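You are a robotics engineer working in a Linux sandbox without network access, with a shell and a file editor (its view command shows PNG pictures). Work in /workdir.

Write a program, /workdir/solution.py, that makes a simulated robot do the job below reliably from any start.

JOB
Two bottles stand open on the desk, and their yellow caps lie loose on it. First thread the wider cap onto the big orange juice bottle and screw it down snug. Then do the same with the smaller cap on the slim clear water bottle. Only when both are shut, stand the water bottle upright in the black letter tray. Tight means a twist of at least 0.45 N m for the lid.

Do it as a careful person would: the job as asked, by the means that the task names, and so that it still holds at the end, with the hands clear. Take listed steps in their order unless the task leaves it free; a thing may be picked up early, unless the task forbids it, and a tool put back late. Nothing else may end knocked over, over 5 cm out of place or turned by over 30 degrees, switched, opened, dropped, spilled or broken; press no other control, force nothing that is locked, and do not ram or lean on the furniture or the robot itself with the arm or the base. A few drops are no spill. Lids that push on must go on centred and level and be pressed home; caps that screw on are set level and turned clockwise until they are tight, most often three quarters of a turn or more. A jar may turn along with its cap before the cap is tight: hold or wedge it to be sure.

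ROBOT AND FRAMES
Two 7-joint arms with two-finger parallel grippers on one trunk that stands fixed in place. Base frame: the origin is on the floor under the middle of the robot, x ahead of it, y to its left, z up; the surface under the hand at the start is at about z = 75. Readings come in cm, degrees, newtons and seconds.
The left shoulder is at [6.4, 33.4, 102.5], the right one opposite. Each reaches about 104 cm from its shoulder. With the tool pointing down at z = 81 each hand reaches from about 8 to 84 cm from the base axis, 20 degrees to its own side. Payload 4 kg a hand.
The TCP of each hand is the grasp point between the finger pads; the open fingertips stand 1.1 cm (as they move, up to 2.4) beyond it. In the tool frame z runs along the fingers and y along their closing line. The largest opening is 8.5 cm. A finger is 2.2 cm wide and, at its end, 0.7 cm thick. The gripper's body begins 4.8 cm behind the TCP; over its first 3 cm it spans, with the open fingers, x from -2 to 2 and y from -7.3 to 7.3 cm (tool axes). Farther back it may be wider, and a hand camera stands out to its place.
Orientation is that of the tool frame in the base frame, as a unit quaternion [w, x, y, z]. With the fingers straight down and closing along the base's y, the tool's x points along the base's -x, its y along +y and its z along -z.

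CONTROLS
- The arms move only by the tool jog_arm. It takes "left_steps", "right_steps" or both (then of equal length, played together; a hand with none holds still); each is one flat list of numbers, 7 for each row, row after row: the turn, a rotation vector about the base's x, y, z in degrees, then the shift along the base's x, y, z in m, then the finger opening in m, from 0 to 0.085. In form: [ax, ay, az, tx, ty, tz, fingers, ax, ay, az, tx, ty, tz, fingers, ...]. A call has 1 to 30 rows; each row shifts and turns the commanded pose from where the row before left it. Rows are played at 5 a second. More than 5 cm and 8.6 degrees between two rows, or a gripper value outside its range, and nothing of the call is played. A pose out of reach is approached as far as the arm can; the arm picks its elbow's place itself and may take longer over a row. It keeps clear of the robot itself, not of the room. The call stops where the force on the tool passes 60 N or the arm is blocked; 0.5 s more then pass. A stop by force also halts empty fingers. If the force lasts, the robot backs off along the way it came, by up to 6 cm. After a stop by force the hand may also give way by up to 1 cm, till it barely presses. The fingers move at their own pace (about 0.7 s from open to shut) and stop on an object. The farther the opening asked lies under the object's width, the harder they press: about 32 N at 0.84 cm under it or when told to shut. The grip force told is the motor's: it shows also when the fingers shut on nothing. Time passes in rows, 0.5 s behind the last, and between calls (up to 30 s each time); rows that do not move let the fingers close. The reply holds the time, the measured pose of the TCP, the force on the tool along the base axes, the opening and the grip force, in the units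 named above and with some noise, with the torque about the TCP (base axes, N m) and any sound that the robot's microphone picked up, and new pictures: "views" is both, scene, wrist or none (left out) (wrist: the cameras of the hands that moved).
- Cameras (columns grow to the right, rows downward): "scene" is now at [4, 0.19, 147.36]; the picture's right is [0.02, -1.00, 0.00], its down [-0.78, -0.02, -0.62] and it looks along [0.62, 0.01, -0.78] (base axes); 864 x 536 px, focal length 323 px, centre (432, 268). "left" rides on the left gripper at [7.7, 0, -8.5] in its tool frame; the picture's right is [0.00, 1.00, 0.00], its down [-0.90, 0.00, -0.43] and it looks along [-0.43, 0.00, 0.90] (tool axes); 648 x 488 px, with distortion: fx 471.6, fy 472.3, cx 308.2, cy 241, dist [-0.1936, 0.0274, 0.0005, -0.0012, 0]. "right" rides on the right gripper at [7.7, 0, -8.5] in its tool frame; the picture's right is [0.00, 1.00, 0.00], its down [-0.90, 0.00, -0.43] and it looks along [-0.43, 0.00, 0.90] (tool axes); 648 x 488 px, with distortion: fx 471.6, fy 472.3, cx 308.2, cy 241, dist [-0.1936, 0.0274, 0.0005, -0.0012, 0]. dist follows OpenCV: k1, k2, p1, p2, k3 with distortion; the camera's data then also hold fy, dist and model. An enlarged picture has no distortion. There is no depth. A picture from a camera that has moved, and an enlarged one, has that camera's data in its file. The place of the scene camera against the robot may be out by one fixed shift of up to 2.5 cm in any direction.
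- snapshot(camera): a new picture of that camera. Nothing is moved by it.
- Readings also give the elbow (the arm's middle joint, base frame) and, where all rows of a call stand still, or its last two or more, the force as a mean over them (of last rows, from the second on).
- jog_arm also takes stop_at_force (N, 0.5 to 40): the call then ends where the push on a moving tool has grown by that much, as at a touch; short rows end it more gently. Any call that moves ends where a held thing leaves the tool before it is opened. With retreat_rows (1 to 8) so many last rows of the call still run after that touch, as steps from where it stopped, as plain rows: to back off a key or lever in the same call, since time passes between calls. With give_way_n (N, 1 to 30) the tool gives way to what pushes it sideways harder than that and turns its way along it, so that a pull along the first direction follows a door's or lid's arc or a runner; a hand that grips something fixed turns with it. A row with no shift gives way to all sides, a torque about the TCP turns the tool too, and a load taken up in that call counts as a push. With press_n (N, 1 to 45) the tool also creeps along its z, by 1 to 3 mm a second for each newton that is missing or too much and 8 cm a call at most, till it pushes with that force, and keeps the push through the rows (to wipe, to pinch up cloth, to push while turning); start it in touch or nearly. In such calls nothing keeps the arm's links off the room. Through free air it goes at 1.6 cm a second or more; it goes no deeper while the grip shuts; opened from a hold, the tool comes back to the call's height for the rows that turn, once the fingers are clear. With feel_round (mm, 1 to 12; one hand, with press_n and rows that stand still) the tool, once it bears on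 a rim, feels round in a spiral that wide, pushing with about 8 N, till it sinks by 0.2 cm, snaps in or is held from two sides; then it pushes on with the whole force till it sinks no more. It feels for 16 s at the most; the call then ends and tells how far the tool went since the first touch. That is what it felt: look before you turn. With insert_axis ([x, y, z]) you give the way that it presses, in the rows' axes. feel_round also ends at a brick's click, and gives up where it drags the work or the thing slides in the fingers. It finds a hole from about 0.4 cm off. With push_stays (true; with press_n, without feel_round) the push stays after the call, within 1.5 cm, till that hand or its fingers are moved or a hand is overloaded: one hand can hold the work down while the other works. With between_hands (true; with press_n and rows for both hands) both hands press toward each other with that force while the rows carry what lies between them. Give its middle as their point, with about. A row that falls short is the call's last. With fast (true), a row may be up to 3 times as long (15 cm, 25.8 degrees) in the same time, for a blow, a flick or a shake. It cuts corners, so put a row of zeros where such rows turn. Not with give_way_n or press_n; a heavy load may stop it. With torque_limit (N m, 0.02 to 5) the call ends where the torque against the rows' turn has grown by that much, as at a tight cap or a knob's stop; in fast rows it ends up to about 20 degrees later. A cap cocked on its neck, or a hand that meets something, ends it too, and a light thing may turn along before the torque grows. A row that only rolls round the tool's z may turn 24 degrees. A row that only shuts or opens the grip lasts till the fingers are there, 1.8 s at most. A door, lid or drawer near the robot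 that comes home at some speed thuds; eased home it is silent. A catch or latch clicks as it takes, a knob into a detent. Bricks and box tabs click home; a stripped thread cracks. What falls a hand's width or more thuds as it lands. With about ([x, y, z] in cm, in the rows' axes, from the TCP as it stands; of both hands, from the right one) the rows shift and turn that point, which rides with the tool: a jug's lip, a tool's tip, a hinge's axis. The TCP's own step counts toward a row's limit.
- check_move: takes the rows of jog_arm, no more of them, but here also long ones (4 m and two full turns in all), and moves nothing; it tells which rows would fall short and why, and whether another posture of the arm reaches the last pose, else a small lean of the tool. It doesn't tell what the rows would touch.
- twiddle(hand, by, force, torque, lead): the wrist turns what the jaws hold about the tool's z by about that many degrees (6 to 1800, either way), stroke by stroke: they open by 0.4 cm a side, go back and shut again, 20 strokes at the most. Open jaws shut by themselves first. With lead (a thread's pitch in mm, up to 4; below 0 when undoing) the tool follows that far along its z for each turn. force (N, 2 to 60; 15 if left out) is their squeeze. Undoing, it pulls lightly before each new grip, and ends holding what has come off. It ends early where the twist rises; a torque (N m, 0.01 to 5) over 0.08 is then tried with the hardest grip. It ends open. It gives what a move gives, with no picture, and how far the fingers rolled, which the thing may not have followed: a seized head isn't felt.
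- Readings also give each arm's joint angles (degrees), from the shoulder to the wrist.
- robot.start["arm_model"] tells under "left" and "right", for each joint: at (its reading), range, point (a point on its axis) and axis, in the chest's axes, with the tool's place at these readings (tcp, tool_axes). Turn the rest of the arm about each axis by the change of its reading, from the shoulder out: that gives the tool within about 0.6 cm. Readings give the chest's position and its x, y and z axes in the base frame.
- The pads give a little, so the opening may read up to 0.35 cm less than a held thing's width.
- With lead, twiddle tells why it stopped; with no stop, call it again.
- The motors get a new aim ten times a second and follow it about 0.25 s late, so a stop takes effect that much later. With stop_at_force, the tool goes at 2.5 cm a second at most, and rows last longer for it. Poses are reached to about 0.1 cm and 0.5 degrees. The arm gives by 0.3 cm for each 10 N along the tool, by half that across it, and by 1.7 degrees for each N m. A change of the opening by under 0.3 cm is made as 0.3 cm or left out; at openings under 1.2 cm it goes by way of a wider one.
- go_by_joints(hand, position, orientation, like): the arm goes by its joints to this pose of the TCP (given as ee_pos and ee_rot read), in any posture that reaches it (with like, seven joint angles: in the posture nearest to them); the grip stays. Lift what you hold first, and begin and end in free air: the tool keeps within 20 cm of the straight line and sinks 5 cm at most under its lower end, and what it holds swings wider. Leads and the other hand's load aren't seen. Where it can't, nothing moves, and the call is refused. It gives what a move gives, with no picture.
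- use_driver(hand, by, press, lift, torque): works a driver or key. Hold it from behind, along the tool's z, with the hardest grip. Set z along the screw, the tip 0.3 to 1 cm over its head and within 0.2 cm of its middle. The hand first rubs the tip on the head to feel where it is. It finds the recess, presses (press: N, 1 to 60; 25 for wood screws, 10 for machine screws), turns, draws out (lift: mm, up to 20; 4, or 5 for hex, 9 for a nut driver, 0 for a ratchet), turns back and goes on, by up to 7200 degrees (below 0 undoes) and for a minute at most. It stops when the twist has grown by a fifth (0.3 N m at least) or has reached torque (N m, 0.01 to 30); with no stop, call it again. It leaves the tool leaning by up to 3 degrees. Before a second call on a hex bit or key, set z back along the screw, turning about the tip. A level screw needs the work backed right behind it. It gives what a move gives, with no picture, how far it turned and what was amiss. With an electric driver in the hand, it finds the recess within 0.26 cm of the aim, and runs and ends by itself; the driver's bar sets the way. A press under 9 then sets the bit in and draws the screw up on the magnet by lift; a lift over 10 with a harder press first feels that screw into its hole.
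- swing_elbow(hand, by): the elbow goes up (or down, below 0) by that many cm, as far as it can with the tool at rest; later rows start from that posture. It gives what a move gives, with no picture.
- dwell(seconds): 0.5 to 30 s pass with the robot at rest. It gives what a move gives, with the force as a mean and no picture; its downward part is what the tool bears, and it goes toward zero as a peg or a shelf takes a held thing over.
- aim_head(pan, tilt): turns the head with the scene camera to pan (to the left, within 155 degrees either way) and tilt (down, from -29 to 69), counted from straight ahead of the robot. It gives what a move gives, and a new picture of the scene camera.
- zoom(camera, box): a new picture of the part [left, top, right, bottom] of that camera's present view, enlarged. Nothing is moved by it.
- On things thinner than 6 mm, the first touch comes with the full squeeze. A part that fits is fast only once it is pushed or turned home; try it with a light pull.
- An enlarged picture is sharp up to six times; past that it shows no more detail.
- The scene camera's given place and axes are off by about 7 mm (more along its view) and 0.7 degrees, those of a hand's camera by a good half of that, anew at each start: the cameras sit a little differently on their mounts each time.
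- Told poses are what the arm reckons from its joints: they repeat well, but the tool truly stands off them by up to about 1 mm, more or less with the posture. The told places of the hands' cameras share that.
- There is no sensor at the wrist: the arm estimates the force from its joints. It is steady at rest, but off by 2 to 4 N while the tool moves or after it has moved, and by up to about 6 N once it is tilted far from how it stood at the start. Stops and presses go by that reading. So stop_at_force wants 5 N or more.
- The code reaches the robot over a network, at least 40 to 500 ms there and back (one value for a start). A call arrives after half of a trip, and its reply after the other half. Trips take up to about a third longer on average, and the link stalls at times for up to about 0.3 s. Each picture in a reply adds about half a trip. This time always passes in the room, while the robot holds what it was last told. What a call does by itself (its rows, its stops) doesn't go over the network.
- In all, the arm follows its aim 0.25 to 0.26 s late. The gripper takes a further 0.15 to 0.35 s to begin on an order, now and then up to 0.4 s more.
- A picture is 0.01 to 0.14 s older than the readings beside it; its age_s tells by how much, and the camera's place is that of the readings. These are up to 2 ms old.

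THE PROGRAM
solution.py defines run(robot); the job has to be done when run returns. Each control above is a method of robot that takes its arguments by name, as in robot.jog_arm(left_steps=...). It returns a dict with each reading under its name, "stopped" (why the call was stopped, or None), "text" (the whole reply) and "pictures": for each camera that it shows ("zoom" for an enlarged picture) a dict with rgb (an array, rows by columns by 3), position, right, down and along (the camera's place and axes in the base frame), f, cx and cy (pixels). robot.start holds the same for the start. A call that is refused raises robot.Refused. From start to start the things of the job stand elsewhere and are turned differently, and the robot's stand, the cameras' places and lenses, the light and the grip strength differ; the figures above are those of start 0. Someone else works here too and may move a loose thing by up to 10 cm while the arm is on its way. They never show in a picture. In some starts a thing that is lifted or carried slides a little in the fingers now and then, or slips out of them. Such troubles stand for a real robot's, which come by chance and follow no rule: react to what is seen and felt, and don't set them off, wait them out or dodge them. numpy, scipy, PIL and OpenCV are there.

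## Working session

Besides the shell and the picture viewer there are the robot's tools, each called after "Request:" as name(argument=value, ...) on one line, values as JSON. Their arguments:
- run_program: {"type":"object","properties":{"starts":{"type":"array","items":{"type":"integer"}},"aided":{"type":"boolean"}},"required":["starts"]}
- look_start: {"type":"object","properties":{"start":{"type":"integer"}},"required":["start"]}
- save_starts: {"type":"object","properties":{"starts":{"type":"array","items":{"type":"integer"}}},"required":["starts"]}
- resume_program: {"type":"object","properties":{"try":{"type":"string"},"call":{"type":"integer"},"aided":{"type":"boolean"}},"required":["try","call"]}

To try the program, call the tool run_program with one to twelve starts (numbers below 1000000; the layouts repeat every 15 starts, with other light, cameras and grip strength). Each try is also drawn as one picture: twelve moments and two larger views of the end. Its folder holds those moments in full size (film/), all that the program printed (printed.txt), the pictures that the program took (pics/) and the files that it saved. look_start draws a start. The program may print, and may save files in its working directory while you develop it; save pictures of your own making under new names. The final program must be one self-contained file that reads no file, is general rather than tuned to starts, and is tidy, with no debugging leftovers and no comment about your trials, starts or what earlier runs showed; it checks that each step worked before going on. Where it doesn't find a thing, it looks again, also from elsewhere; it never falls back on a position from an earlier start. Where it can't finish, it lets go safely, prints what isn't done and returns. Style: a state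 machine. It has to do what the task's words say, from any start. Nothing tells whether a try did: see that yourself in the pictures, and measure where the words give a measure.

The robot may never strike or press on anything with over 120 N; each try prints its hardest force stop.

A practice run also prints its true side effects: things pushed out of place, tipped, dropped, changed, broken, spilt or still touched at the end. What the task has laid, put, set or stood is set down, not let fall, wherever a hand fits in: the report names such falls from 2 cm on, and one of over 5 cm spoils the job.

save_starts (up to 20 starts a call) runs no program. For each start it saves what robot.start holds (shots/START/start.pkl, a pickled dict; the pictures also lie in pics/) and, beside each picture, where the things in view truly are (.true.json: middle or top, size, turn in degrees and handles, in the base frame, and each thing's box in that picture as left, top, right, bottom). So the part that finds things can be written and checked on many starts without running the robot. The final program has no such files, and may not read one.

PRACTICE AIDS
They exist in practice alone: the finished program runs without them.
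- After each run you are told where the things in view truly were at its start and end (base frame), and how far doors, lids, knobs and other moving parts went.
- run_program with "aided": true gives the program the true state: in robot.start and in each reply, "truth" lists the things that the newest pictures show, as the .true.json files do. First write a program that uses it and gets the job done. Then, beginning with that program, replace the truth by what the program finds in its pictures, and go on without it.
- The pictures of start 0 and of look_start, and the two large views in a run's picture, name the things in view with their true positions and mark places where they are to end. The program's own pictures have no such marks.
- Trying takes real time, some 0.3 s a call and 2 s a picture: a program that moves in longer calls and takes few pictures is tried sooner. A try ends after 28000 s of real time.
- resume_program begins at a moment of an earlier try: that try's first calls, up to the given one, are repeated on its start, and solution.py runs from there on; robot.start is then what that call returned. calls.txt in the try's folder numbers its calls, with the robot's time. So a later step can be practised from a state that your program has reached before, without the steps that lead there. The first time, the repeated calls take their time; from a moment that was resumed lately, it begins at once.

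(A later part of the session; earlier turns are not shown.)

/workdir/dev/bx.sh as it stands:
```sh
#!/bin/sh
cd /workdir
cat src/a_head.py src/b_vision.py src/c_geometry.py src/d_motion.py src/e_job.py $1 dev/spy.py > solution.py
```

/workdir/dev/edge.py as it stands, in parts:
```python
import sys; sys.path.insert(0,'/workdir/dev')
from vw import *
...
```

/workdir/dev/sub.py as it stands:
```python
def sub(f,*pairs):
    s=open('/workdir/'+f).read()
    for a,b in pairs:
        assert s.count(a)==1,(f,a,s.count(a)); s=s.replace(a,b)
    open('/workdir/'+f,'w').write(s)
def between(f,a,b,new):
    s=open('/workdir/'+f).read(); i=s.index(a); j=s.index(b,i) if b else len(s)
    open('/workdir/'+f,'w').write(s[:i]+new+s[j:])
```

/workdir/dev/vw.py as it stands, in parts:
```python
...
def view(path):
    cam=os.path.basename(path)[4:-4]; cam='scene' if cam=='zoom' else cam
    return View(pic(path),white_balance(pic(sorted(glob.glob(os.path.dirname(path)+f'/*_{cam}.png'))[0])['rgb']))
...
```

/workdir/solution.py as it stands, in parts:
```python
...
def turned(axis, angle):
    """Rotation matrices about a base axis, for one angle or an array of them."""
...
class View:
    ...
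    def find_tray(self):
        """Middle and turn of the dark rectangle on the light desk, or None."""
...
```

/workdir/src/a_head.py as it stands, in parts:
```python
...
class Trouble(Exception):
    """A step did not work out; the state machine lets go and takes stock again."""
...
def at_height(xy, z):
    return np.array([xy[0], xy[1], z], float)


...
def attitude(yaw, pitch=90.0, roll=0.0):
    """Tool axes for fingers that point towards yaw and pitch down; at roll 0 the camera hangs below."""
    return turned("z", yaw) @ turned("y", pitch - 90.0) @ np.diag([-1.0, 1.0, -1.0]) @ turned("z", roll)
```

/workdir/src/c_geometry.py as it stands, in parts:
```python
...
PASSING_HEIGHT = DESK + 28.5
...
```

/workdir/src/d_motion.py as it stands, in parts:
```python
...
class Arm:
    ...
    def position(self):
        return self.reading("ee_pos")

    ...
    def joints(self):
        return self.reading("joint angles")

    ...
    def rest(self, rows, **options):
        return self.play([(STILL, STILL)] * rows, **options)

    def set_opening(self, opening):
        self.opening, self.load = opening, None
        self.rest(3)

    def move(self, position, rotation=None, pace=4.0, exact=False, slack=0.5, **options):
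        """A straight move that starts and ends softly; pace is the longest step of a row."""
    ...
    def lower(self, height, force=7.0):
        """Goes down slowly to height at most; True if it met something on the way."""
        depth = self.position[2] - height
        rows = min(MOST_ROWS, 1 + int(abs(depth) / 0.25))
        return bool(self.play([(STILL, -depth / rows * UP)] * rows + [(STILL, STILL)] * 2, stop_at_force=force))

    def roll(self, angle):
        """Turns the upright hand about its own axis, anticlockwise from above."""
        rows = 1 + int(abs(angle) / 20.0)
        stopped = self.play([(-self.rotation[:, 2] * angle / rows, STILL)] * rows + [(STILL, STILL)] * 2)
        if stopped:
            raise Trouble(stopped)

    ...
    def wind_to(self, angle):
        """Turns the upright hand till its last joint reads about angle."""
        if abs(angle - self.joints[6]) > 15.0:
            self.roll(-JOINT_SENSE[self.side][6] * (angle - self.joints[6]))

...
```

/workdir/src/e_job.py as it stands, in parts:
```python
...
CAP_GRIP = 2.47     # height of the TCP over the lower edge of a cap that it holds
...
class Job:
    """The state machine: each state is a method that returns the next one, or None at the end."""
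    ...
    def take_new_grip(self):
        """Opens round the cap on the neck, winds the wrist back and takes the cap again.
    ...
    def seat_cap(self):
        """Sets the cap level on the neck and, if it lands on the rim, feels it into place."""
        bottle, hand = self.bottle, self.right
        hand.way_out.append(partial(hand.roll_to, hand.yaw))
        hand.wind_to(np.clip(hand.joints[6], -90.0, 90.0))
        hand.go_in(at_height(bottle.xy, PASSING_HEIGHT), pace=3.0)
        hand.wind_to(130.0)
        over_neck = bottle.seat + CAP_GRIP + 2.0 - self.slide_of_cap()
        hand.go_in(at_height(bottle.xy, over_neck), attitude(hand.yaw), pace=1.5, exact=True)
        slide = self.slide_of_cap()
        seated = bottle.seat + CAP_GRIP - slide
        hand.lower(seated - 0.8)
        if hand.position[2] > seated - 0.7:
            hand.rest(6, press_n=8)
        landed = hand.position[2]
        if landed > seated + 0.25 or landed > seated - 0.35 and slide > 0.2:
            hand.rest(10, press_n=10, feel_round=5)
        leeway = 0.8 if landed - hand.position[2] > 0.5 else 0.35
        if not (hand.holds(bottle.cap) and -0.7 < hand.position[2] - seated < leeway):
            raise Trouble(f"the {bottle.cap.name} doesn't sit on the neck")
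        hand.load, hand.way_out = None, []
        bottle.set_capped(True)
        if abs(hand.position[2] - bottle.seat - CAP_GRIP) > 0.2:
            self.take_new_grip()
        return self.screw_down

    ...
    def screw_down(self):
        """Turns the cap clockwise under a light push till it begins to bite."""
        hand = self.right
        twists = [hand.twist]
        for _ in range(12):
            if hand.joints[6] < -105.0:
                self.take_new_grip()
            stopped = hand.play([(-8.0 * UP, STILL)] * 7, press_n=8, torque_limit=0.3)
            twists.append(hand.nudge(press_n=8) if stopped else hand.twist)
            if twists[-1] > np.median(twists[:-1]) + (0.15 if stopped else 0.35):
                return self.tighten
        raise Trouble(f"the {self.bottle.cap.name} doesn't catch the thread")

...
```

```bash
cd /workdir && cat > /tmp/e2.py <<'EOF'
import sys; sys.path.insert(0,'/workdir/dev')
from sub import sub
sub('src/e_job.py',
("if landed > seated + 0.25 or landed > seated - 0.35 and slide > 0.2:", "if landed > seated + 0.25 or slide > 0.2:"),
("""        for _ in range(12):
            if hand.joints[6] < -105.0:
                self.take_new_grip()
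""", """        for stroke in range(14):
            if hand.joints[6] < -105.0:
                self.take_new_grip()
            if stroke == 7:
                hand.feel_round()
"""),
("""        \"\"\"Turns the cap clockwise under a light push till it begins to bite.\"\"\"
""", """        \"\"\"Turns the cap clockwise under a light push till it bites; after an idle turn it is felt into place anew.\"\"\"
"""),
("            hand.rest(10, press_n=10, feel_round=5)\n", "            hand.feel_round()\n"))
sub('src/d_motion.py',
("""    def roll(self, angle):""", """    def feel_round(self):
        \"\"\"Feels for the place at which what the hand holds sinks onto what is under it.\"\"\"
        self.rest(10, press_n=10, feel_round=5)

    def roll(self, angle):"""))
EOF
python3 /tmp/e2.py
cat > dev/x_rim.py <<'EOF'


_seat = Job.seat_cap
_done = set()


def seat_cap(self):
    bottle, hand = self.bottle, self.right
    if bottle.name in _done:
        return _seat(self)
    _done.add(bottle.name)
    odd = int(abs(self.rig.robot.start['right_ee_pos'][0] * 100)) % 2
    if (bottle is self.juice) == bool(odd):
        hand.wind_to(np.clip(hand.joints[6], -90.0, 90.0))
        hand.move(at_height(bottle.xy, PASSING_HEIGHT), pace=3.0)
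        hand.wind_to(130.0)
        seated = bottle.seat + CAP_GRIP
        hand.move(at_height(bottle.xy, seated + 2.0), attitude(hand.yaw), pace=1.5, exact=True)
        hand.lower(seated - 0.8)
        print("TEST LEFT ON RIM", round(hand.position[2] - seated, 2))
        hand.set_opening(hand.gap + 1.0)
        hand.way_out = []
        raise Trouble("TEST LEFT")
    start = hand.position
    _seat(self)
    hand.move(at_height(bottle.xy, PASSING_HEIGHT), pace=1.5)
    hand.move(at_height(hand.position + 0.6 * (start - hand.position), PASSING_HEIGHT))
    hand.set_opening(hand.gap + 1.0)
    hand.move(at_height(bottle.xy, PASSING_HEIGHT))
    print("TEST CAME OFF")
    return self.tighten


Job.seat_cap = seat_cap
EOF
dev/bx.sh dev/x_rim.py; awk 'length>120' src/*.py
```

```text
(no output)
```

Request:
run_program(starts=[418,419,420,421,422,423,424,425], aided=true)

```text
start 418: the program ran to its end; ended at 1241 s after 543 calls; force stops 0; side effects: none; picture: runs/046_start418/film.png
truly, at the start (base frame, cm): orange juice bottle middle [78.2, -6.3, 85.4], turned 135.0 degrees; water bottle middle [67.1, 14.3, 85.6], turned 12.0 degrees; letter tray top [37.3, 27.3, 75.4], turned -7.0 degrees; lid middle [37.0, -29.0, 75.7], turned 90.0 degrees; letter tray middle [37.3, 27.3, 78.2], turned -7.0 degrees; lid middle [35.0, -5.0, 75.6], turned 90.0 degrees
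truly, at the end (base frame, cm): orange juice bottle middle [78.5, -6.7, 85.4], turned 125.0 degrees; water bottle middle [39.0, 30.9, 86.0], turned 16.0 degrees; letter tray top [37.1, 28.2, 75.4], turned -6.0 degrees; lid middle [39.0, 30.9, 96.4], turned -46.0 degrees
[0 s] survey
[28 s] choose [78.3 -6.5] [67.3 14.1] [ 37.1 -29.2] [34.9 -5.5]
[28 s] bring_near
[60 s] choose [ 63. -15.] [67.3 14.1] [ 37.1 -29.2] [34.9 -5.5]
[60 s] steady
[113 s] fetch_cap
[150 s] seat_cap
TEST LEFT ON RIM 0.87
seat_cap: TEST LEFT
[164 s] recover
[184 s] survey
[213 s] survey
[233 s] choose [ 62.8 -15.1] [67.4 14.1] [35.1 -5.2]
[233 s] steady
[286 s] return_to_cap
[300 s] screw_down
[304 s] tighten
[427 s] screw_down
[438 s] tighten
The wide cap is on the juice bottle, tightened with 0.70 N m.
[468 s] let_go
[490 s] choose [ 63.1 -15.1] [67.4 14.1] [35.1 -5.2]
[490 s] bring_near
[537 s] choose [ 63.1 -15.1] [54.  0.] [35.1 -5.2]
[537 s] steady
[598 s] fetch_cap
[629 s] seat_cap
TEST CAME OFF
[657 s] tighten
tighten: the fingers missed the small cap
[668 s] recover
[688 s] survey
[714 s] survey
[734 s] choose [ 62.9 -15. ] [54.5 -0.9] [36.4  8.3]
[734 s] lay_out_cap
[783 s] choose [ 62.9 -15. ] [54.5 -0.9] [39.  0.]
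[783 s] turn_cap_over
[850 s] survey
[867 s] choose [ 63.1 -15.1] [54.3 -0.7] [39.9  1.3]
[867 s] turn_cap_over
[917 s] survey
[933 s] choose [ 63.  -15.1] [54.3 -0.8] [38.3  1.1]
[933 s] steady
[981 s] fetch_cap
[1014 s] seat_cap
[1031 s] screw_down
[1045 s] tighten
The small cap is on the water bottle, tightened with 0.59 N m.
[1097 s] let_go
[1119 s] choose [ 63.  -15.1] [54.2 -0.9]
[1119 s] put_back
[1164 s] choose [78.3 -6.5] [54.2 -0.9]
[1164 s] stow
[1216 s] survey
[1238 s] choose [78.4 -6.9] [39.4 31.2]
[1238 s] finish
Both bottles are shut, and the water bottle stands in the tray.

start 419: the program ran to its end; ended at 499 s after 250 calls; force stops 0; side effects: juice/cap on the floor; picture: runs/046_start419/film.png
truly, at the start (base frame, cm): orange juice bottle middle [61.2, -29.3, 85.4], turned 129.0 degrees; water bottle middle [60.1, 12.1, 85.6], turned 61.0 degrees; letter tray top [56.0, 34.8, 75.4], turned 100.0 degrees; lid middle [37.0, -29.0, 75.7], turned 90.0 degrees; lid middle [35.0, -5.0, 75.6], turned 90.0 degrees; letter tray middle [56.0, 34.8, 78.2], turned 100.0 degrees
truly, at the end (base frame, cm): orange juice bottle middle [61.0, -29.5, 85.4], turned 128.0 degrees; water bottle middle [60.1, 12.1, 85.6], turned 61.0 degrees; letter tray top [56.0, 34.8, 75.4], turned 100.0 degrees
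[0 s] survey
[29 s] choose [ 61.2 -29.7] [60.4 11.7] [ 37.  -29.4] [35.2 -5.4]
[29 s] steady
[80 s] fetch_cap
[112 s] seat_cap
TEST CAME OFF
[141 s] tighten
tighten: the fingers missed the wide cap
[153 s] recover
[171 s] survey
[194 s] survey
survey: the wide cap isn't to be found
[251 s] recover
[251 s] survey
survey: the wide cap isn't to be found
[309 s] recover
[309 s] survey
survey: the wide cap isn't to be found
[381 s] recover
[381 s] survey
survey: the wide cap isn't to be found
[437 s] recover
[437 s] survey
survey: the wide cap isn't to be found
[494 s] give_up
Not done: the juice bottle isn't shut tight; the water bottle isn't shut tight; the water bottle doesn't stand in the tray.

start 420: the program ran to its end; ended at 902 s after 391 calls; force stops 0; side effects: none; picture: runs/046_start420/film.png
truly, at the start (base frame, cm): orange juice bottle middle [66.1, -33.0, 85.4], turned 60.0 degrees; water bottle middle [48.2, 10.4, 85.6], turned 63.0 degrees; letter tray top [45.2, 36.9, 75.4], turned 176.0 degrees
truly, at the end (base frame, cm): orange juice bottle middle [66.2, -33.3, 85.4], turned 57.0 degrees; water bottle middle [46.9, 37.1, 86.0], turned 40.0 degrees; letter tray top [45.2, 36.9, 75.4], turned 176.0 degrees; lid middle [46.9, 37.1, 96.4], turned -64.0 degrees
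[0 s] survey
[30 s] choose [ 65.7 -32.6] [47.6 10.4] [ 41.5 -33.4] [39.2 -9.8]
[30 s] steady
[73 s] fetch_cap
[111 s] seat_cap
SLIDE -0.1
TEST CAME OFF
[139 s] tighten
tighten: the fingers missed the wide cap
[150 s] recover
[170 s] survey
[195 s] survey
[220 s] choose [ 66.5 -32.7] [48. 11.] [ 52.1 -33.1] [40.  -9.2]
[220 s] lay_out_cap
[266 s] choose [ 66.5 -32.7] [48. 11.] [ 48. -33.] [40.  -9.2]
[266 s] steady
[319 s] fetch_cap
[353 s] seat_cap
[388 s] screw_down
[403 s] tighten
The wide cap is on the juice bottle, tightened with 0.82 N m.
[431 s] let_go
[453 s] choose [ 66.3 -33.5] [48. 11.] [40.  -9.2]
[453 s] steady
[517 s] fetch_cap
[551 s] seat_cap
TEST LEFT ON RIM -0.12
seat_cap: TEST LEFT
[564 s] recover
[583 s] survey
[612 s] survey
[630 s] choose [ 66.4 -32.6] [48.1 10.8]
[630 s] steady
[683 s] return_to_cap
[697 s] screw_down
[728 s] tighten
The small cap is on the water bottle, tightened with 0.63 N m.
[792 s] let_go
[814 s] choose [ 66.4 -32.6] [48.3 10.1]
[814 s] stow
[870 s] survey
[896 s] choose [ 66.4 -32.6] [47.2 36.9]
[896 s] finish
Both bottles are shut, and the water bottle stands in the tray.

start 421: the program ran to its end; ended at 978 s after 442 calls; force stops 0; side effects: none; picture: runs/046_start421/film.png
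truly, at the start (base frame, cm): orange juice bottle middle [27.3, -19.9, 85.4], turned 20.0 degrees; water bottle middle [48.9, 6.2, 85.6], turned 19.0 degrees; letter tray top [37.9, 33.9, 75.4], turned 136.0 degrees; lid middle [37.0, -29.0, 75.7], turned 90.0 degrees; lid middle [35.0, -5.0, 75.6], turned 90.0 degrees; letter tray middle [37.9, 33.9, 78.2], turned 136.0 degrees
truly, at the end (base frame, cm): orange juice bottle middle [26.9, -20.1, 85.4], turned 20.0 degrees; water bottle middle [38.1, 32.9, 86.0], turned 3.0 degrees; lid middle [38.1, 32.9, 96.4], turned -79.0 degrees; lid middle [26.9, -20.1, 95.4], turned 150.0 degrees
[0 s] survey
[28 s] choose [ 27.4 -19.7] [49.   6.5] [ 37.2 -28.8] [35.1 -4.6]
[28 s] steady
[82 s] fetch_cap
[116 s] seat_cap
TEST CAME OFF
[142 s] tighten
tighten: the fingers missed the wide cap
[154 s] recover
[174 s] survey
[193 s] survey
[216 s] choose [ 27.3 -19.7] [49.   6.5] [ 33.1 -25.1] [35.1 -4.6]
[216 s] lay_out_cap
[261 s] choose [ 27.3 -19.7] [49.   6.5] [ 42. -27.] [35.1 -4.6]
[261 s] steady
[309 s] fetch_cap
[343 s] seat_cap
SLIDE 0.49
seat_cap: the wide cap has slid too far in the fingers
[352 s] recover
[390 s] survey
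[420 s] choose [ 26.8 -19.5] [48.6  6.5] [ 40.4 -26.6] [34.7 -4.8]
[420 s] steady
[460 s] fetch_cap
[493 s] seat_cap
[507 s] screw_down
[519 s] tighten
The wide cap is on the juice bottle, tightened with 0.69 N m.
[545 s] let_go
[565 s] choose [ 26.9 -20. ] [48.6  6.5] [34.7 -4.8]
[565 s] steady
[618 s] fetch_cap
[650 s] seat_cap
TEST LEFT ON RIM -0.36
seat_cap: TEST LEFT
[665 s] recover
[684 s] survey
[715 s] survey
[732 s] choose [ 26.9 -19.8] [49.   6.4]
[732 s] steady
[782 s] return_to_cap
[794 s] screw_down
[823 s] tighten
The small cap is on the water bottle, tightened with 0.74 N m.
[868 s] let_go
[890 s] choose [ 26.9 -19.8] [48.5  6.1]
[890 s] stow
[947 s] survey
[972 s] choose [ 26.9 -19.8] [38.2 32.8]
[972 s] finish
Both bottles are shut, and the water bottle stands in the tray.

start 422: the program ran to its end; ended at 1037 s after 491 calls; force stops 0; side effects: none; picture: runs/046_start422/film.png
truly, at the start (base frame, cm): orange juice bottle middle [46.5, -17.1, 85.4], turned -67.0 degrees; water bottle middle [67.1, -0.6, 85.6], turned 97.0 degrees; letter tray top [59.9, 24.0, 75.4], turned -115.0 degrees; lid middle [42.0, -29.0, 75.7], turned 90.0 degrees; lid middle [40.0, -5.0, 75.6], turned 90.0 degrees
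truly, at the end (base frame, cm): orange juice bottle middle [46.8, -17.2, 85.4], turned -67.0 degrees; water bottle middle [65.2, 23.5, 86.0], turned 91.0 degrees; letter tray top [59.9, 24.0, 75.4], turned -115.0 degrees
[0 s] survey
[22 s] choose [ 47.1 -16.9] [67.7 -0.2] [ 42.6 -28.8] [40.5 -4.5]
[22 s] steady
[71 s] fetch_cap
[102 s] seat_cap
TEST LEFT ON RIM 0.01
seat_cap: TEST LEFT
[115 s] recover
[130 s] survey
[152 s] survey
[166 s] choose [ 47.1 -16.9] [67.7 -0.2] [40.6 -4.6]
[166 s] steady
[208 s] return_to_cap
[221 s] screw_down
[249 s] tighten
The wide cap is on the juice bottle, tightened with 0.70 N m.
[272 s] let_go
[292 s] choose [ 46.7 -17.3] [67.7 -0.2] [40.6 -4.6]
[292 s] bring_near
[332 s] choose [ 46.7 -17.3] [57. -3.] [40.6 -4.6]
[332 s] steady
[372 s] let_go
[384 s] choose [ 46.7 -17.3] [56.7 -3.5] [40.6 -4.6]
[384 s] steady
[434 s] fetch_cap
[464 s] seat_cap
TEST CAME OFF
[485 s] tighten
tighten: the fingers missed the small cap
[494 s] recover
[512 s] survey
[536 s] survey
[550 s] choose [ 47.1 -17.1] [57.2 -3.2] [ 52.  -10.4]
[550 s] lay_out_cap
[591 s] choose [ 42. -30.] [57.2 -3.2] [ 52.  -10.4]
[591 s] lay_out_cap
[648 s] choose [ 42. -30.] [57.2 -3.2] [ 48. -15.]
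[648 s] turn_cap_over
[699 s] survey
[714 s] choose [ 42.  -29.9] [57.3 -3.2] [ 50.2 -14.1]
[714 s] turn_cap_over
[754 s] survey
[769 s] choose [ 42.  -29.9] [57.3 -3.2] [ 51.6 -15.8]
[769 s] steady
[819 s] fetch_cap
[850 s] seat_cap
[863 s] screw_down
[892 s] tighten
The small cap is on the water bottle, tightened with 0.71 N m.
[910 s] let_go
[930 s] choose [ 42.  -29.9] [56.9 -3.7]
[930 s] put_back
[967 s] choose [ 47.1 -17.1] [56.9 -3.7]
[967 s] stow
[1011 s] survey
[1032 s] choose [ 47.2 -16.9] [64.9 23.7]
[1032 s] finish
Both bottles are shut, and the water bottle stands in the tray.

start 423: the program ran to its end; ended at 1029 s after 486 calls; force stops 0; side effects: none; picture: runs/046_start423/film.png
truly, at the start (base frame, cm): orange juice bottle middle [59.1, -36.9, 85.4], turned 178.0 degrees; water bottle middle [73.8, 5.0, 85.6], turned -173.0 degrees; letter tray top [43.2, 36.9, 75.4], turned -35.0 degrees; lid middle [40.0, 0.0, 75.6], turned 90.0 degrees; letter tray middle [43.2, 36.9, 78.2], turned -35.0 degrees; lid middle [42.0, -24.0, 75.7], turned 90.0 degrees
truly, at the end (base frame, cm): orange juice bottle middle [58.9, -37.0, 85.4], turned 179.0 degrees; water bottle middle [44.7, 39.3, 86.0], turned -179.0 degrees; letter tray top [43.2, 36.9, 75.4], turned -35.0 degrees; lid middle [44.7, 39.3, 96.4], turned -142.0 degrees; lid middle [58.9, -37.0, 95.4], turned 147.0 degrees
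truly, parts that move: ball head camera plate turns from 0 (shut) to 120 (open) degrees: -0 at the start, -0 to -0 on the way, -0 at the end
[0 s] survey
[24 s] choose [ 58.9 -36.5] [73.3  5.3] [ 41.6 -23.5] [39.3  0.2]
[24 s] steady
[71 s] fetch_cap
[102 s] seat_cap
TEST CAME OFF
[124 s] tighten
tighten: the fingers missed the wide cap
[134 s] recover
[153 s] survey
[174 s] survey
[192 s] choose [ 58.9 -36.5] [73.3  5.4] [ 55.7 -27.7] [39.3  0.2]
[192 s] lay_out_cap
[237 s] choose [ 58.9 -36.5] [73.3  5.4] [ 48. -24.] [39.3  0.2]
[237 s] turn_cap_over
[280 s] survey
[300 s] choose [ 58.8 -36.5] [73.3  5.3] [ 48.7 -23.1] [39.3  0.2]
[300 s] turn_cap_over
[343 s] survey
[370 s] choose [ 58.6 -36.7] [73.2  5. ] [ 49.2 -24.7] [39.4 -0.1]
[370 s] lay_out_cap
[415 s] choose [ 58.6 -36.7] [73.2  5. ] [ 45. -21.] [39.4 -0.1]
[415 s] steady
[454 s] fetch_cap
[484 s] seat_cap
SLIDE 0.26
SLIDE 0.24
[513 s] screw_down
[524 s] tighten
The wide cap is on the juice bottle, tightened with 0.60 N m.
[547 s] let_go
[567 s] choose [ 58.8 -37. ] [73.2  5. ] [39.4 -0.1]
[567 s] bring_near
[610 s] choose [ 58.8 -37. ] [57. -3.] [39.4 -0.1]
[610 s] steady
[667 s] fetch_cap
[696 s] seat_cap
TEST LEFT ON RIM 0.26
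seat_cap: TEST LEFT
[708 s] recover
[724 s] survey
[747 s] survey
[762 s] choose [ 58.7 -36.4] [56.3 -2.7]
[762 s] steady
[802 s] let_go
[814 s] choose [ 58.7 -36.4] [56.5 -2.9]
[814 s] steady
[866 s] return_to_cap
[877 s] screw_down
[904 s] tighten
The small cap is on the water bottle, tightened with 0.74 N m.
[926 s] let_go
[946 s] choose [ 58.7 -36.4] [56.3 -3.2]
[946 s] stow
[1003 s] survey
[1024 s] choose [ 58.7 -36.5] [45.1 39.1]
[1024 s] finish
Both bottles are shut, and the water bottle stands in the tray.

start 424: the program ran to its end; ended at 957 s after 387 calls; force stops 0; side effects: none; picture: runs/046_start424/film.png
truly, at the start (base frame, cm): orange juice bottle middle [44.8, -41.7, 85.4], turned -157.0 degrees; water bottle middle [35.5, 3.1, 85.6], turned -116.0 degrees; letter tray top [57.8, 19.8, 75.4], turned -177.0 degrees; lid middle [40.0, -5.0, 75.6], turned 90.0 degrees; lid middle [42.0, -29.0, 75.7], turned 90.0 degrees; letter tray middle [57.8, 19.8, 78.2], turned -177.0 degrees
truly, at the end (base frame, cm): orange juice bottle middle [45.4, -42.2, 85.4], turned -159.0 degrees; water bottle middle [58.9, 20.7, 86.0], turned -118.0 degrees; letter tray top [57.8, 19.8, 75.4], turned -177.0 degrees; lid middle [45.4, -42.2, 95.4], turned 158.0 degrees
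[0 s] survey
[23 s] choose [ 45.  -41.3] [35.3  3.2] [ 42.3 -28.8] [39.8 -4.6]
[23 s] lay_out_cap
[88 s] choose [ 45.  -41.3] [35.3  3.2] [ 36. -21.] [39.8 -4.6]
[88 s] steady
[141 s] fetch_cap
[176 s] seat_cap
TEST LEFT ON RIM 0.04
seat_cap: TEST LEFT
[189 s] recover
[210 s] survey
[231 s] survey
[251 s] choose [ 45.6 -41.7] [35.8  3.4] [40.3 -4.5]
[251 s] steady
[301 s] return_to_cap
[318 s] screw_down
[349 s] tighten
The wide cap is on the juice bottle, tightened with 0.75 N m.
[371 s] let_go
[396 s] choose [ 45.3 -42.1] [35.8  3.4] [40.3 -4.5]
[396 s] lay_out_cap
[449 s] choose [ 45.3 -42.1] [35.8  3.4] [45. -9.]
[449 s] steady
[511 s] fetch_cap
[544 s] seat_cap
TEST CAME OFF
[569 s] tighten
tighten: the fingers missed the small cap
[582 s] recover
[602 s] survey
[631 s] survey
[650 s] choose [ 45.8 -41.9] [35.8  3.2] [41.6 -3.8]
[650 s] lay_out_cap
[698 s] choose [ 45.8 -41.9] [35.8  3.2] [45. -9.]
[698 s] steady
[749 s] fetch_cap
[782 s] seat_cap
[801 s] screw_down
[815 s] tighten
The small cap is on the water bottle, tightened with 0.72 N m.
[845 s] let_go
[867 s] choose [ 45.8 -41.9] [35.5  2.9]
[867 s] stow
[926 s] survey
[952 s] choose [ 45.8 -42. ] [59.1 21. ]
[952 s] finish
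Both bottles are shut, and the water bottle stands in the tray.

start 425: the program ran to its end; ended at 1199 s after 482 calls; force stops 0; side effects: none; picture: runs/046_start425/film.png
truly, at the start (base frame, cm): orange juice bottle middle [47.5, -18.6, 85.4], turned -78.0 degrees; water bottle middle [68.8, 12.8, 85.6], turned 172.0 degrees; letter tray top [38.0, 30.3, 75.4], turned -131.0 degrees; lid middle [37.0, -29.0, 75.7], turned 90.0 degrees; lid middle [35.0, -5.0, 75.6], turned 90.0 degrees; letter tray middle [38.0, 30.3, 78.2], turned -131.0 degrees
truly, at the end (base frame, cm): orange juice bottle middle [48.0, -18.9, 85.4], turned -79.0 degrees; water bottle middle [42.2, 29.4, 86.0], turned 167.0 degrees; letter tray top [38.0, 30.3, 75.4], turned -131.0 degrees; lid middle [42.2, 29.4, 96.4], turned 164.0 degrees
[0 s] survey
[32 s] choose [ 47.3 -19.2] [69.  12.1] [ 36.6 -29.7] [35.  -5.8]
[32 s] steady
[91 s] fetch_cap
[129 s] seat_cap
TEST CAME OFF
[159 s] tighten
tighten: the fingers missed the wide cap
[174 s] recover
[198 s] survey
[222 s] survey
[247 s] choose [ 47.6 -19.4] [69.  12.1] [ 40.8 -25.9] [35.  -5.8]
[247 s] lay_out_cap
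[307 s] choose [ 47.6 -19.4] [69.  12.1] [ 39. -33.] [35.  -5.8]
[307 s] steady
[352 s] fetch_cap
[391 s] seat_cap
[414 s] screw_down
[446 s] tighten
The wide cap is on the juice bottle, tightened with 0.76 N m.
[473 s] let_go
[499 s] choose [ 47.8 -19. ] [69.  12.1] [35.  -5.8]
[499 s] bring_near
[545 s] choose [ 47.8 -19. ] [54.  0.] [35.  -5.8]
[545 s] steady
[607 s] fetch_cap
[643 s] seat_cap
TEST LEFT ON RIM 0.64
seat_cap: TEST LEFT
[658 s] recover
[678 s] survey
[711 s] survey
[766 s] choose [ 47.8 -19.7] [54.2 -1.4]
[766 s] steady
[821 s] return_to_cap
[838 s] screw_down
screw_down: the small cap doesn't catch the thread
[906 s] recover
[930 s] survey
[961 s] choose [ 48.5 -19.4] [54.6 -0.7]
[961 s] steady
[1007 s] return_to_cap
[1023 s] screw_down
[1055 s] tighten
The small cap is on the water bottle, tightened with 0.73 N m.
[1080 s] let_go
[1104 s] choose [ 48.5 -19.4] [54.  -0.6]
[1104 s] stow
[1165 s] survey
[1193 s] choose [ 47.8 -19.7] [42.1 29.6]
[1193 s] finish
Both bottles are shut, and the water bottle stands in the tray.
```

```bash
cd /workdir && grep -n "truth.*lette" runs/046_start418/log.txt | head; n=$(grep -n "truth.*lette" runs/046_start418/log.txt | sed -n 2p | cut -d: -f1); sed -n "$((n-14)),$((n+6))p" runs/046_start418/log.txt | cut -c1-260 | sed 's/([lr] [^)]*)//'; echo; for f in runs/04[0-6]*/log.txt; do c=$(grep -c "truth.*lette" $f); [ $c -gt 1 ] && echo $f $c; done
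```

```text
3:      truth #0 lette [37.3, 27.3, 75.4] yaw -7.0 tilt None
469:      truth #358 lette [37.2, 28.0, 75.4] yaw -6.0 tilt None
473:      truth #360 lette [37.1, 28.2, 75.4] yaw -6.0 tilt None
#347 jog_arm {} t=779.1 right n=12 p=[38.92, -0.05, 103.48] g=5.36/0.1 F=[0.1, 2.7, -0.3] Tz=-0.07 q=[41, 22, -6, 80, 2, 77, 37] 
#348 jog_arm {} t=780.9 right n=5 p=[39.01, -0.07, 110.96] g=5.36/0.1 F=[0.5, 0.6, -0.4] Tz=-0.16 q=[41, 21, -6, 68, 2, 90, 37] 
#349 jog_arm {} t=782.9 right n=3 p=[39.02, -0.07, 110.95] g=8.53/0.1 F=[0.4, 0.6, -0.4] Tz=-0.16 q=[41, 21, -6, 68, 2, 90, 37] 
>>> [783 s] choose [ 62.9 -15. ] [54.5 -0.9] [39.  0.]
>>> [783 s] turn_cap_over
#350 go_by_joints [17.0, 18.0, 88.0, 81.0, -18.0, 98.0, -157.0] t=794.5 right n=0 p=[29.99, -58.03, 115.95] g=8.53/0.1 F=[2.2, 1.4, -1.4] Tz=0.09 q=[22, 16, 92, 82, -16, 98, -157] 
#351 go_by_joints [7.0, 34.0, -24.0, 66.0, -29.0, 99.0, 111.0] t=809.0 left n=0 p=[39.86, 0.68, 110.99] g=8.53/0.0 F=[-0.8, -3.9, 1.1] Tz=-0.27 q=[7, 35, -24, 66, -29, 99, 110] 
#352 jog_arm {} t=811.0 left n=3 p=[39.78, 0.67, 111.0] g=5.4/0.1 F=[-0.5, -3.6, 1.5] Tz=-0.29 q=[7, 35, -24, 66, -29, 98, 110] 
#353 jog_arm {} t=812.7 left n=5 p=[39.82, 0.76, 103.52] g=5.4/0.0 F=[-0.3, -3.5, 1.9] Tz=-0.07 q=[6, 38, -24, 75, -27, 88, 117] 
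#354 jog_arm {'stop_at_force': 15.0} t=821.4 left n=10 p=[39.83, 0.68, 84.66] g=5.4/0.2 F=[-0.9, -2.5, 0.8] Tz=-0.08 q=[6, 53, -23, 86, -23, 66, 129] 
#355 snapshot {'camera': 'left'}
#356 jog_arm {'stop_at_force': 15.0} t=824.5 left n=4 p=[39.71, 1.43, 81.13] g=5.4/0.0 F=[-0.7, -2.9, 0.8] Tz=-0.09 q=[6, 56, -22, 88, -24, 63, 132] 
#357 snapshot {'camera': 'left'}
#358 jog_arm {'stop_at_force': 9.0} t=828.8 left n=16 p=[39.72, 1.39, 77.79] g=5.4/0.0 F=[-0.2, -3.8, 5.3] Tz=-0.18 q=[7, 59, -22, 87, -22, 60, 134] 
      truth #358 lette [37.2, 28.0, 75.4] yaw -6.0 tilt None
#359 jog_arm {} t=830.8 left n=3 p=[39.69, 1.43, 77.78] g=3.08/28.7 F=[-2.2, -4.7, 5.7] Tz=-0.18 q=[7, 60, -22, 87, -22, 60, 134] 
      truth #359 lid3.2 [38.7, 0.6, 75.7] yaw -38.0 tilt 180
#360 jog_arm {} t=832.8 left n=6 p=[39.74, 1.45, 80.21] g=3.08/28.6 F=[-0.7, -3.8, 0.3] Tz=-0.17 q=[6, 57, -23, 87, -23, 63, 133] 
      truth #360 lette [37.1, 28.2, 75.4] yaw -6.0 tilt None
      truth #360 lid3.2 [38.8, 0.7, 78.1] yaw -38.0 tilt 179
#361 jog_arm {} t=837.4 left n=19 p=[38.02, 0.18, 80.31] g=3.08/28.7 F=[-1.4, 3.0, 0.9] Tz=-0.56 q=[92, 55, 33, 98, 22, 50, 55] 

runs/046_start418/log.txt 3
```

```bash
cd /workdir && cat > dev/tray.py <<'EOF'
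import sys,glob,re,os
sys.path.insert(0,'/workdir'); sys.path.insert(0,'/workdir/dev')
import numpy as np
import solution as S
from vw import view
rows=[]
for d in sorted(sum((glob.glob(f'/workdir/runs/{a}*') for a in sys.argv[1:]),[])):
    if not os.path.exists(d+'/log.txt'): continue
    m=re.search(r'truth #\d+ lette \[(.*?)\] yaw (\S+)',open(d+'/log.txt').read())
    if not m: continue
    t=np.array(eval(m[1]))[:2]; yaw=float(m[2])
    out=[]
    for p in sorted(glob.glob(d+'/pics/*_scene.png'))[1:3]:
        r=view(p).find_tray()
        if r is None: out.append('None'); continue
        e=(r[0]-t)@S.turned('z',yaw)[:2,:2]
        out.append(f"{os.path.basename(p)} {(r[0]-t).round(1)} tray-frame {e.round(1)} yaw {(r[1]-yaw+90)%180-90:.0f}")
    print(os.path.basename(d),t,yaw,' | '.join(out))
EOF
cat dev/vw.py; python3 dev/tray.py 046 045 043
```

```text
import sys,json,numpy as np,cv2,glob,os
exec(open('/workdir/src/a_head.py').read()+open('/workdir/src/b_vision.py').read())
np.set_printoptions(precision=2,suppress=True,linewidth=170)
def pic(path):
    p=json.load(open(path[:-4]+'.json')); p['rgb']=cv2.imread(path)[...,::-1].copy(); return p
def view(path):
    cam=os.path.basename(path)[4:-4]; cam='scene' if cam=='zoom' else cam
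    return View(pic(path),white_balance(pic(sorted(glob.glob(os.path.dirname(path)+f'/*_{cam}.png'))[0])['rgb']))
def overlay(v,mark,s,size=110,k=3):
    im=cv2.resize(np.clip(v.rgb,0,255).astype(np.uint8)[...,::-1],None,fx=k,fy=k,interpolation=cv2.INTER_CUBIC)
    a=np.linspace(0,6.283,60)
    for z,c in((mark.low,(0,0,255)),(mark.high,(255,0,0))):
        P=v.project(np.stack([s.xy[0]+s.radius*np.cos(a),s.xy[1]+s.radius*np.sin(a),a*0+z],1))
        for p in P: cv2.circle(im,(int((p[0]+.5)*k),int((p[1]+.5)*k)),1,c,-1)
    c=(P.mean(0)*k).astype(int); im=cv2.copyMakeBorder(im,*[size*k]*4,cv2.BORDER_CONSTANT)
    return im[c[1]:c[1]+2*size*k,c[0]:c[0]+2*size*k]
043_start300 [45.2 36.9] 176.0 004_scene.png [1.8 0.1] tray-frame [-1.8 -0.2] yaw 4 | 213_scene.png [1.8 0.1] tray-frame [-1.8 -0.2] yaw 4
043_start301 [37.9 33.9] 136.0 004_scene.png [ 0.1 -1.9] tray-frame [-1.4  1.3] yaw 4 | 205_scene.png [ 0.1 -1.9] tray-frame [-1.4  1.3] yaw 4
043_start302 [59.9 24. ] -115.0 004_scene.png [3.1 1. ] tray-frame [-2.2  2.4] yaw 0 | 242_scene.png [3.1 1. ] tray-frame [-2.2  2.4] yaw 0
043_start304 [57.8 19.8] -177.0 004_scene.png [-0.8  0.2] tray-frame [ 0.8 -0.2] yaw -3 | 253_scene.png [-0.8  0.2] tray-frame [ 0.8 -0.2] yaw -3
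043_start307 [56.3 35.5] 157.0 004_scene.png [ 0.7 -0.5] tray-frame [-0.8  0.2] yaw -2 | 239_scene.png [ 0.7 -0.5] tray-frame [-0.8  0.2] yaw -2
043_start308 [49.1 37.5] 89.0 004_scene.png [-1.1  2.5] tray-frame [2.5 1.1] yaw 1 | 199_scene.png [-1.1  2.5] tray-frame [2.5 1.1] yaw 1
043_start310 [38.2 39.5] 55.0 004_scene.png [-0.2  0.5] tray-frame [0.3 0.5] yaw -5 | 075_scene.png [-0.2  0.5] tray-frame [0.3 0.5] yaw -5
043_start311 [48.4 38. ] 87.0 004_scene.png [-1.4  1. ] tray-frame [0.9 1.5] yaw 3 | 225_scene.png [-1.4  1. ] tray-frame [0.9 1.5] yaw 3
043_start312 [59.3 26.4] 129.0 004_scene.png [-0.3 -1.4] tray-frame [-0.9  1.1] yaw 1 | 221_scene.png [-0.3 -1.4] tray-frame [-0.9  1.1] yaw 1
043_start317 [59.9 24. ] -115.0 004_scene.png [1.1 0. ] tray-frame [-0.5  1. ] yaw 0 | 240_scene.png [1.1 0. ] tray-frame [-0.5  1. ] yaw 0
043_start322 [56.3 35.5] 157.0 005_scene.png [-0.3 -0.5] tray-frame [0.1 0.6] yaw -2 | 216_scene.png [-0.3 -0.5] tray-frame [0.1 0.6] yaw -2
043_start325 [38.2 39.5] 55.0 004_scene.png [0.8 0.5] tray-frame [ 0.9 -0.4] yaw -5 | 202_scene.png [0.8 0.5] tray-frame [ 0.9 -0.4] yaw -5
045_start412 [56.3 35.5] 157.0 004_scene.png [-0.3 -0.5] tray-frame [0.1 0.6] yaw -2
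045_start413 [49.1 37.5] 89.0 005_scene.png [0.9 2.5] tray-frame [ 2.5 -0.9] yaw 1
045_start414 [61.4 36.3] 78.0 005_scene.png [0.6 2.7] tray-frame [ 2.8 -0. ] yaw -3
045_start415 [38.2 39.5] 55.0 004_scene.png [0.8 1.5] tray-frame [1.7 0.2] yaw -5
045_start416 [48.4 38. ] 87.0 004_scene.png [-1.4  2. ] tray-frame [1.9 1.5] yaw 3
045_start417 [59.3 26.4] 129.0 004_scene.png [ 0.7 -0.4] tray-frame [-0.8 -0.3] yaw -4
046_start418 [37.3 27.3] -7.0 005_scene.png [1.7 2.7] tray-frame [1.4 2.9] yaw 2 | 102_scene.png [1.7 2.7] tray-frame [1.4 2.9] yaw 2
046_start419 [56.  34.8] 100.0 004_scene.png [-1.   0.2] tray-frame [0.4 1. ] yaw 0 | 102_scene.png [-1.   0.2] tray-frame [0.4 1. ] yaw 0
046_start420 [45.2 36.9] 176.0 004_scene.png [1.8 0.1] tray-frame [-1.8 -0.2] yaw 4 | 104_scene.png [1.8 0.1] tray-frame [-1.8 -0.2] yaw 4
046_start421 [37.9 33.9] 136.0 004_scene.png [ 0.1 -0.9] tray-frame [-0.7  0.6] yaw -1 | 103_scene.png [ 0.1 -0.9] tray-frame [-0.7  0.6] yaw -1
046_start422 [59.9 24. ] -115.0 004_scene.png [5.1 0. ] tray-frame [-2.2  4.6] yaw 0 | 082_scene.png [5.1 0. ] tray-frame [-2.2  4.6] yaw 0
046_start423 [43.2 36.9] -35.0 004_scene.png [1.8 2.1] tray-frame [0.3 2.8] yaw 0 | 101_scene.png [1.8 2.1] tray-frame [0.3 2.8] yaw 0
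046_start424 [57.8 19.8] -177.0 004_scene.png [1.2 1.2] tray-frame [-1.3 -1.1] yaw -3 | 105_scene.png [1.2 1.2] tray-frame [-1.3 -1.1] yaw -3
046_start425 [38.  30.3] -131.0 005_scene.png [ 4.  -0.3] tray-frame [-2.4  3.2] yaw -4 | 104_scene.png [ 4.  -0.3] tray-frame [-2.4  3.2] yaw -4
```

```bash
cd /workdir && n=$(grep -n "return_to_cap" runs/046_start425/log.txt | head -1 | cut -d: -f1); sed -n "$((n-3)),$((n+62))p" runs/046_start425/log.txt | cut -c1-330 | sed 's/([lr] [^)]*)//; s/q=\[.*,/q7=/; s/jog_arm//; s/stopped in row//' | cut -c1-200
```

```text
#326 snapshot {'camera': 'right'}
#327  {} t=821.3 right n=12 p=[54.27, -0.13, 103.51] g=5.31/0.1 F=[0.3, 0.9, 0.6] Tz=0.11 q7= -72] 
#328 snapshot {'camera': 'right'}
>>> [821 s] return_to_cap
#329  {} t=826.4 right n=13 p=[54.3, -0.11, 103.56] g=5.31/0.1 F=[-0.4, 0.5, 1.1] Tz=-0.02 q7= 91] 
      truth #329 water [54.0, -0.5, 85.7] yaw 172.0 tilt 0
#330  {} t=828.0 right n=3 p=[53.74, -0.97, 103.54] g=5.31/0.1 F=[1.3, 0.3, 1.6] Tz=0.0 q7= 91] 
#331  {} t=829.6 right n=3 p=[53.9, -0.9, 103.54] g=5.31/0.0 F=[0.2, 1.0, 1.0] Tz=0.0 q7= 91] 
      truth #331 lid3.2 [53.8, -0.8, 96.4] yaw -157.0 tilt 24
#332  {'stop_at_force': 9.0} t=835.7 right n=25 p=[53.86, -0.98, 98.08] g=5.31/0.1 F=[-0.2, 0.1, 0.2] Tz=0.14 q7= 88] 
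#333  {} t=838.0 right n=3 p=[53.87, -0.89, 98.08] g=3.36/42.4 F=[1.8, 1.4, 0.7] Tz=0.05 q7= 88] 
>>> [838 s] screw_down
#334  {'press_n': 8, 'torque_limit': 0.3} t=839.5 right n=7 p=[53.83, -0.85, 98.08] g=3.36/42.0 F=[1.7, 1.3, 0.7] Tz=0.06 q7= 83]  ||  3 (right hand): the torque grew by the amount asked; the commande
      truth #334 lid3.2 [53.8, -0.8, 96.4] yaw -161.0 tilt 22
#335  {'press_n': 8} t=841.5 right n=5 p=[53.87, -0.8, 98.07] g=3.36/41.8 F=[-0.5, 1.4, 7.7] Tz=0.1 q7= 80] 
#336  {'press_n': 8, 'torque_limit': 0.3} t=843.0 right n=7 p=[53.84, -0.79, 98.09] g=3.36/41.9 F=[1.2, 0.3, 0.6] Tz=0.12 q7= 78]  ||  2 (right hand): the torque grew by the amount asked; the commande
      truth #336 lid3.2 [53.8, -0.7, 96.5] yaw -166.0 tilt 22
#337  {'press_n': 8} t=845.0 right n=5 p=[53.83, -0.72, 98.1] g=3.36/41.9 F=[0.6, -0.3, 8.5] Tz=0.12 q7= 75] 
#338  {'press_n': 8, 'torque_limit': 0.3} t=847.4 right n=7 p=[53.75, -0.67, 98.03] g=3.36/42.0 F=[1.5, 2.1, 0.4] Tz=-0.07 q7= 53]  ||  4 (right hand): the torque grew by the amount asked; the command
      truth #338 lid3.2 [53.7, -0.6, 96.4] yaw 168.0 tilt 23
#339  {'press_n': 8} t=849.3 right n=5 p=[53.76, -0.59, 98.04] g=3.36/41.9 F=[0.4, 0.0, 8.6] Tz=0.04 q7= 51] 
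#340  {'press_n': 8, 'torque_limit': 0.3} t=851.7 right n=7 p=[53.79, -0.54, 98.01] g=3.31/41.6 F=[1.7, 0.4, 0.5] Tz=0.01 q7= 26]  ||  5 (right hand): the torque grew by the amount asked; the commande
      truth #340 water [54.1, -0.6, 85.7] yaw 168.0 tilt 0
      truth #340 lid3.2 [53.8, -0.4, 96.4] yaw 139.0 tilt 23
#341  {'press_n': 8} t=853.7 right n=5 p=[53.85, -0.52, 98.0] g=3.31/41.6 F=[2.1, 0.2, 7.5] Tz=0.05 q7= 23] 
#342  {'press_n': 8, 'torque_limit': 0.3} t=855.1 right n=7 p=[53.83, -0.5, 98.04] g=3.31/41.9 F=[1.8, 0.4, 0.7] Tz=0.09 q7= 21]  ||  2 (right hand): the torque grew by the amount asked; the commanded
      truth #342 lid3.2 [53.8, -0.4, 96.4] yaw 135.0 tilt 23
#343  {'press_n': 8} t=857.0 right n=5 p=[53.86, -0.48, 98.03] g=3.31/41.6 F=[0.7, -1.1, 9.2] Tz=0.19 q7= 18] 
#344  {'press_n': 8, 'torque_limit': 0.3} t=858.4 right n=7 p=[53.8, -0.45, 98.08] g=3.36/41.8 F=[2.4, 0.2, 1.9] Tz=0.08 q7= 15]  ||  2 (right hand): the torque grew by the amount asked; the commanded
      truth #344 lid3.2 [53.8, -0.3, 96.5] yaw 130.0 tilt 23
#345  {'press_n': 8} t=860.5 right n=5 p=[53.85, -0.45, 98.07] g=3.36/41.9 F=[1.5, -0.9, 8.6] Tz=0.12 q7= 13] 
#346  {'press_n': 8, 'torque_limit': 0.3} t=862.0 right n=7 p=[53.88, -0.44, 98.1] g=3.36/42.1 F=[2.1, -0.2, 0.6] Tz=0.02 q7= 9]  ||  2 (right hand): the torque grew by the amount asked; the commanded
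      truth #346 lid3.2 [53.9, -0.3, 96.5] yaw 123.0 tilt 23
#347  {'press_n': 8} t=864.0 right n=5 p=[53.91, -0.43, 98.08] g=3.36/41.6 F=[0.3, 0.2, 8.4] Tz=0.06 q7= 6] 
#348  {'press_n': 10, 'feel_round': 5} t=881.1 right n=10 p=[54.19, -0.52, 98.07] g=3.36/42.0 F=[-9.2, 6.5, 7.8] Tz=0.04 q7= 0.01]
      truth #348 lid3.2 [54.2, -0.4, 96.5] yaw 119.0 tilt 23
#349  {'press_n': 8, 'torque_limit': 0.3} t=883.0 right n=7 p=[54.1, -0.41, 98.01] g=3.36/41.8 F=[-2.1, 2.2, 1.1] Tz=0.1 q7= -8]  ||  3 (right hand): the torque grew by the amount asked; the commanded
      truth #349 lid3.2 [54.1, -0.3, 96.4] yaw 104.0 tilt 23
#350  {'press_n': 8} t=885.0 right n=5 p=[54.11, -0.39, 98.01] g=3.36/41.5 F=[-2.8, 0.9, 9.1] Tz=0.18 q7= -10] 
#351  {'press_n': 8, 'torque_limit': 0.3} t=886.3 right n=7 p=[54.09, -0.4, 98.04] g=3.36/42.2 F=[-1.2, 0.7, 3.2] Tz=0.08 q7= -12]  ||  2 (right hand): the torque grew by the amount asked; the command
#352  {'press_n': 8} t=888.3 right n=5 p=[54.08, -0.4, 98.05] g=3.36/41.6 F=[-2.3, -0.6, 8.0] Tz=0.11 q7= -14] 
      truth #352 lid3.2 [54.1, -0.3, 96.4] yaw 98.0 tilt 23
#353  {'press_n': 8, 'torque_limit': 0.3} t=889.7 right n=7 p=[54.08, -0.38, 98.06] g=3.36/41.9 F=[0.5, 0.9, 1.2] Tz=0.14 q7= -16]  ||  2 (right hand): the torque grew by the amount asked; the command
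#354  {'press_n': 8} t=891.9 right n=5 p=[54.08, -0.37, 98.06] g=3.36/41.7 F=[-0.8, 0.2, 8.7] Tz=0.15 q7= -19] 
      truth #354 lid3.2 [54.1, -0.2, 96.4] yaw 93.0 tilt 23
#355  {'press_n': 8, 'torque_limit': 0.3} t=893.8 right n=7 p=[54.05, -0.4, 98.01] g=3.31/41.2 F=[-1.5, -0.2, 1.8] Tz=0.09 q7= -39]  ||  5 (right hand): the torque grew by the amount asked; the comman
      truth #355 lid3.2 [54.2, -0.3, 96.4] yaw 73.0 tilt 23
#356  {'press_n': 8} t=895.7 right n=5 p=[54.1, -0.39, 98.02] g=3.31/41.6 F=[-3.8, -1.9, 8.1] Tz=0.21 q7= -42] 
#357  {'press_n': 8, 'torque_limit': 0.3} t=897.0 right n=7 p=[54.02, -0.4, 98.06] g=3.31/42.2 F=[-2.9, -0.7, 2.1] Tz=0.0 q7= -44]  ||  2 (right hand): the torque grew by the amount asked; the command
#358  {'press_n': 8} t=899.0 right n=5 p=[54.06, -0.37, 98.05] g=3.31/41.6 F=[-3.1, -1.5, 8.3] Tz=0.13 q7= -46] 
      truth #358 water [54.1, -0.4, 85.7] yaw 166.0 tilt 0
      truth #358 lid3.2 [54.3, -0.3, 96.4] yaw 69.0 tilt 23
#359  {'press_n': 8, 'torque_limit': 0.3} t=900.4 right n=7 p=[54.0, -0.4, 98.06] g=3.31/42.3 F=[-1.3, -2.1, 0.1] Tz=0.1 q7= -48]  ||  2 (right hand): the torque grew by the amount asked; the commande
#360  {'press_n': 8} t=902.4 right n=5 p=[54.03, -0.38, 98.05] g=3.31/41.8 F=[-2.8, -1.8, 8.1] Tz=0.13 q7= -51] 
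#361  {'press_n': 8, 'torque_limit': 0.3} t=903.7 right n=7 p=[54.03, -0.38, 98.1] g=3.31/42.5 F=[-2.8, -0.3, 1.9] Tz=0.02 q7= -53]  ||  2 (right hand): the torque grew by the amount asked; the comman
#362  {'press_n': 8} t=905.7 right n=5 p=[54.05, -0.35, 98.1] g=3.31/41.8 F=[-3.1, -1.7, 7.5] Tz=0.12 q7= -56] 
      truth #362 lid3.2 [54.4, -0.3, 96.4] yaw 63.0 tilt 23
>>> screw_down: the small cap doesn't catch the thread
>>> [906 s] recover
#363  {} t=908.5 right n=3 p=[54.08, -0.38, 98.15] g=5.57/0.1 F=[-0.6, 0.4, 1.3] Tz=0.03 q7= -56] 
      truth #363 lid3.2 [54.0, -0.4, 96.3] yaw 72.0 tilt 0
#364  {} t=910.5 right n=5 p=[54.05, -0.29, 103.0] g=5.57/0.0 F=[-0.4, -0.4, 1.0] Tz=-0.04 q7= -56] 
#365  {} t=912.1 right n=3 p=[54.1, -0.41, 103.46] g=5.57/0.0 F=[-0.3, 0.3, 0.4] Tz=0.01 q7= -56] 
#366  {} t=914.2 right n=5 p=[54.09, -0.42, 111.02] g=5.57/0.1 F=[-0.4, -0.1, 1.6] Tz=-0.03 q7= -55] 
#367  {} t=916.2 right n=3 p=[54.05, -0.42, 111.02] g=8.53/0.0 F=[-1.0, -0.2, 1.8] Tz=-0.04 q7= -55] 
#368  {'press_n': 1.0, 'insert_axis': [0, 0, -1]} t=919.7 left n=12 p=[53.96, -0.92, 92.98] g=3.77/30.2 F=[-0.8, -5.9, 1.1] Tz=0.16 q7= -22] 
```

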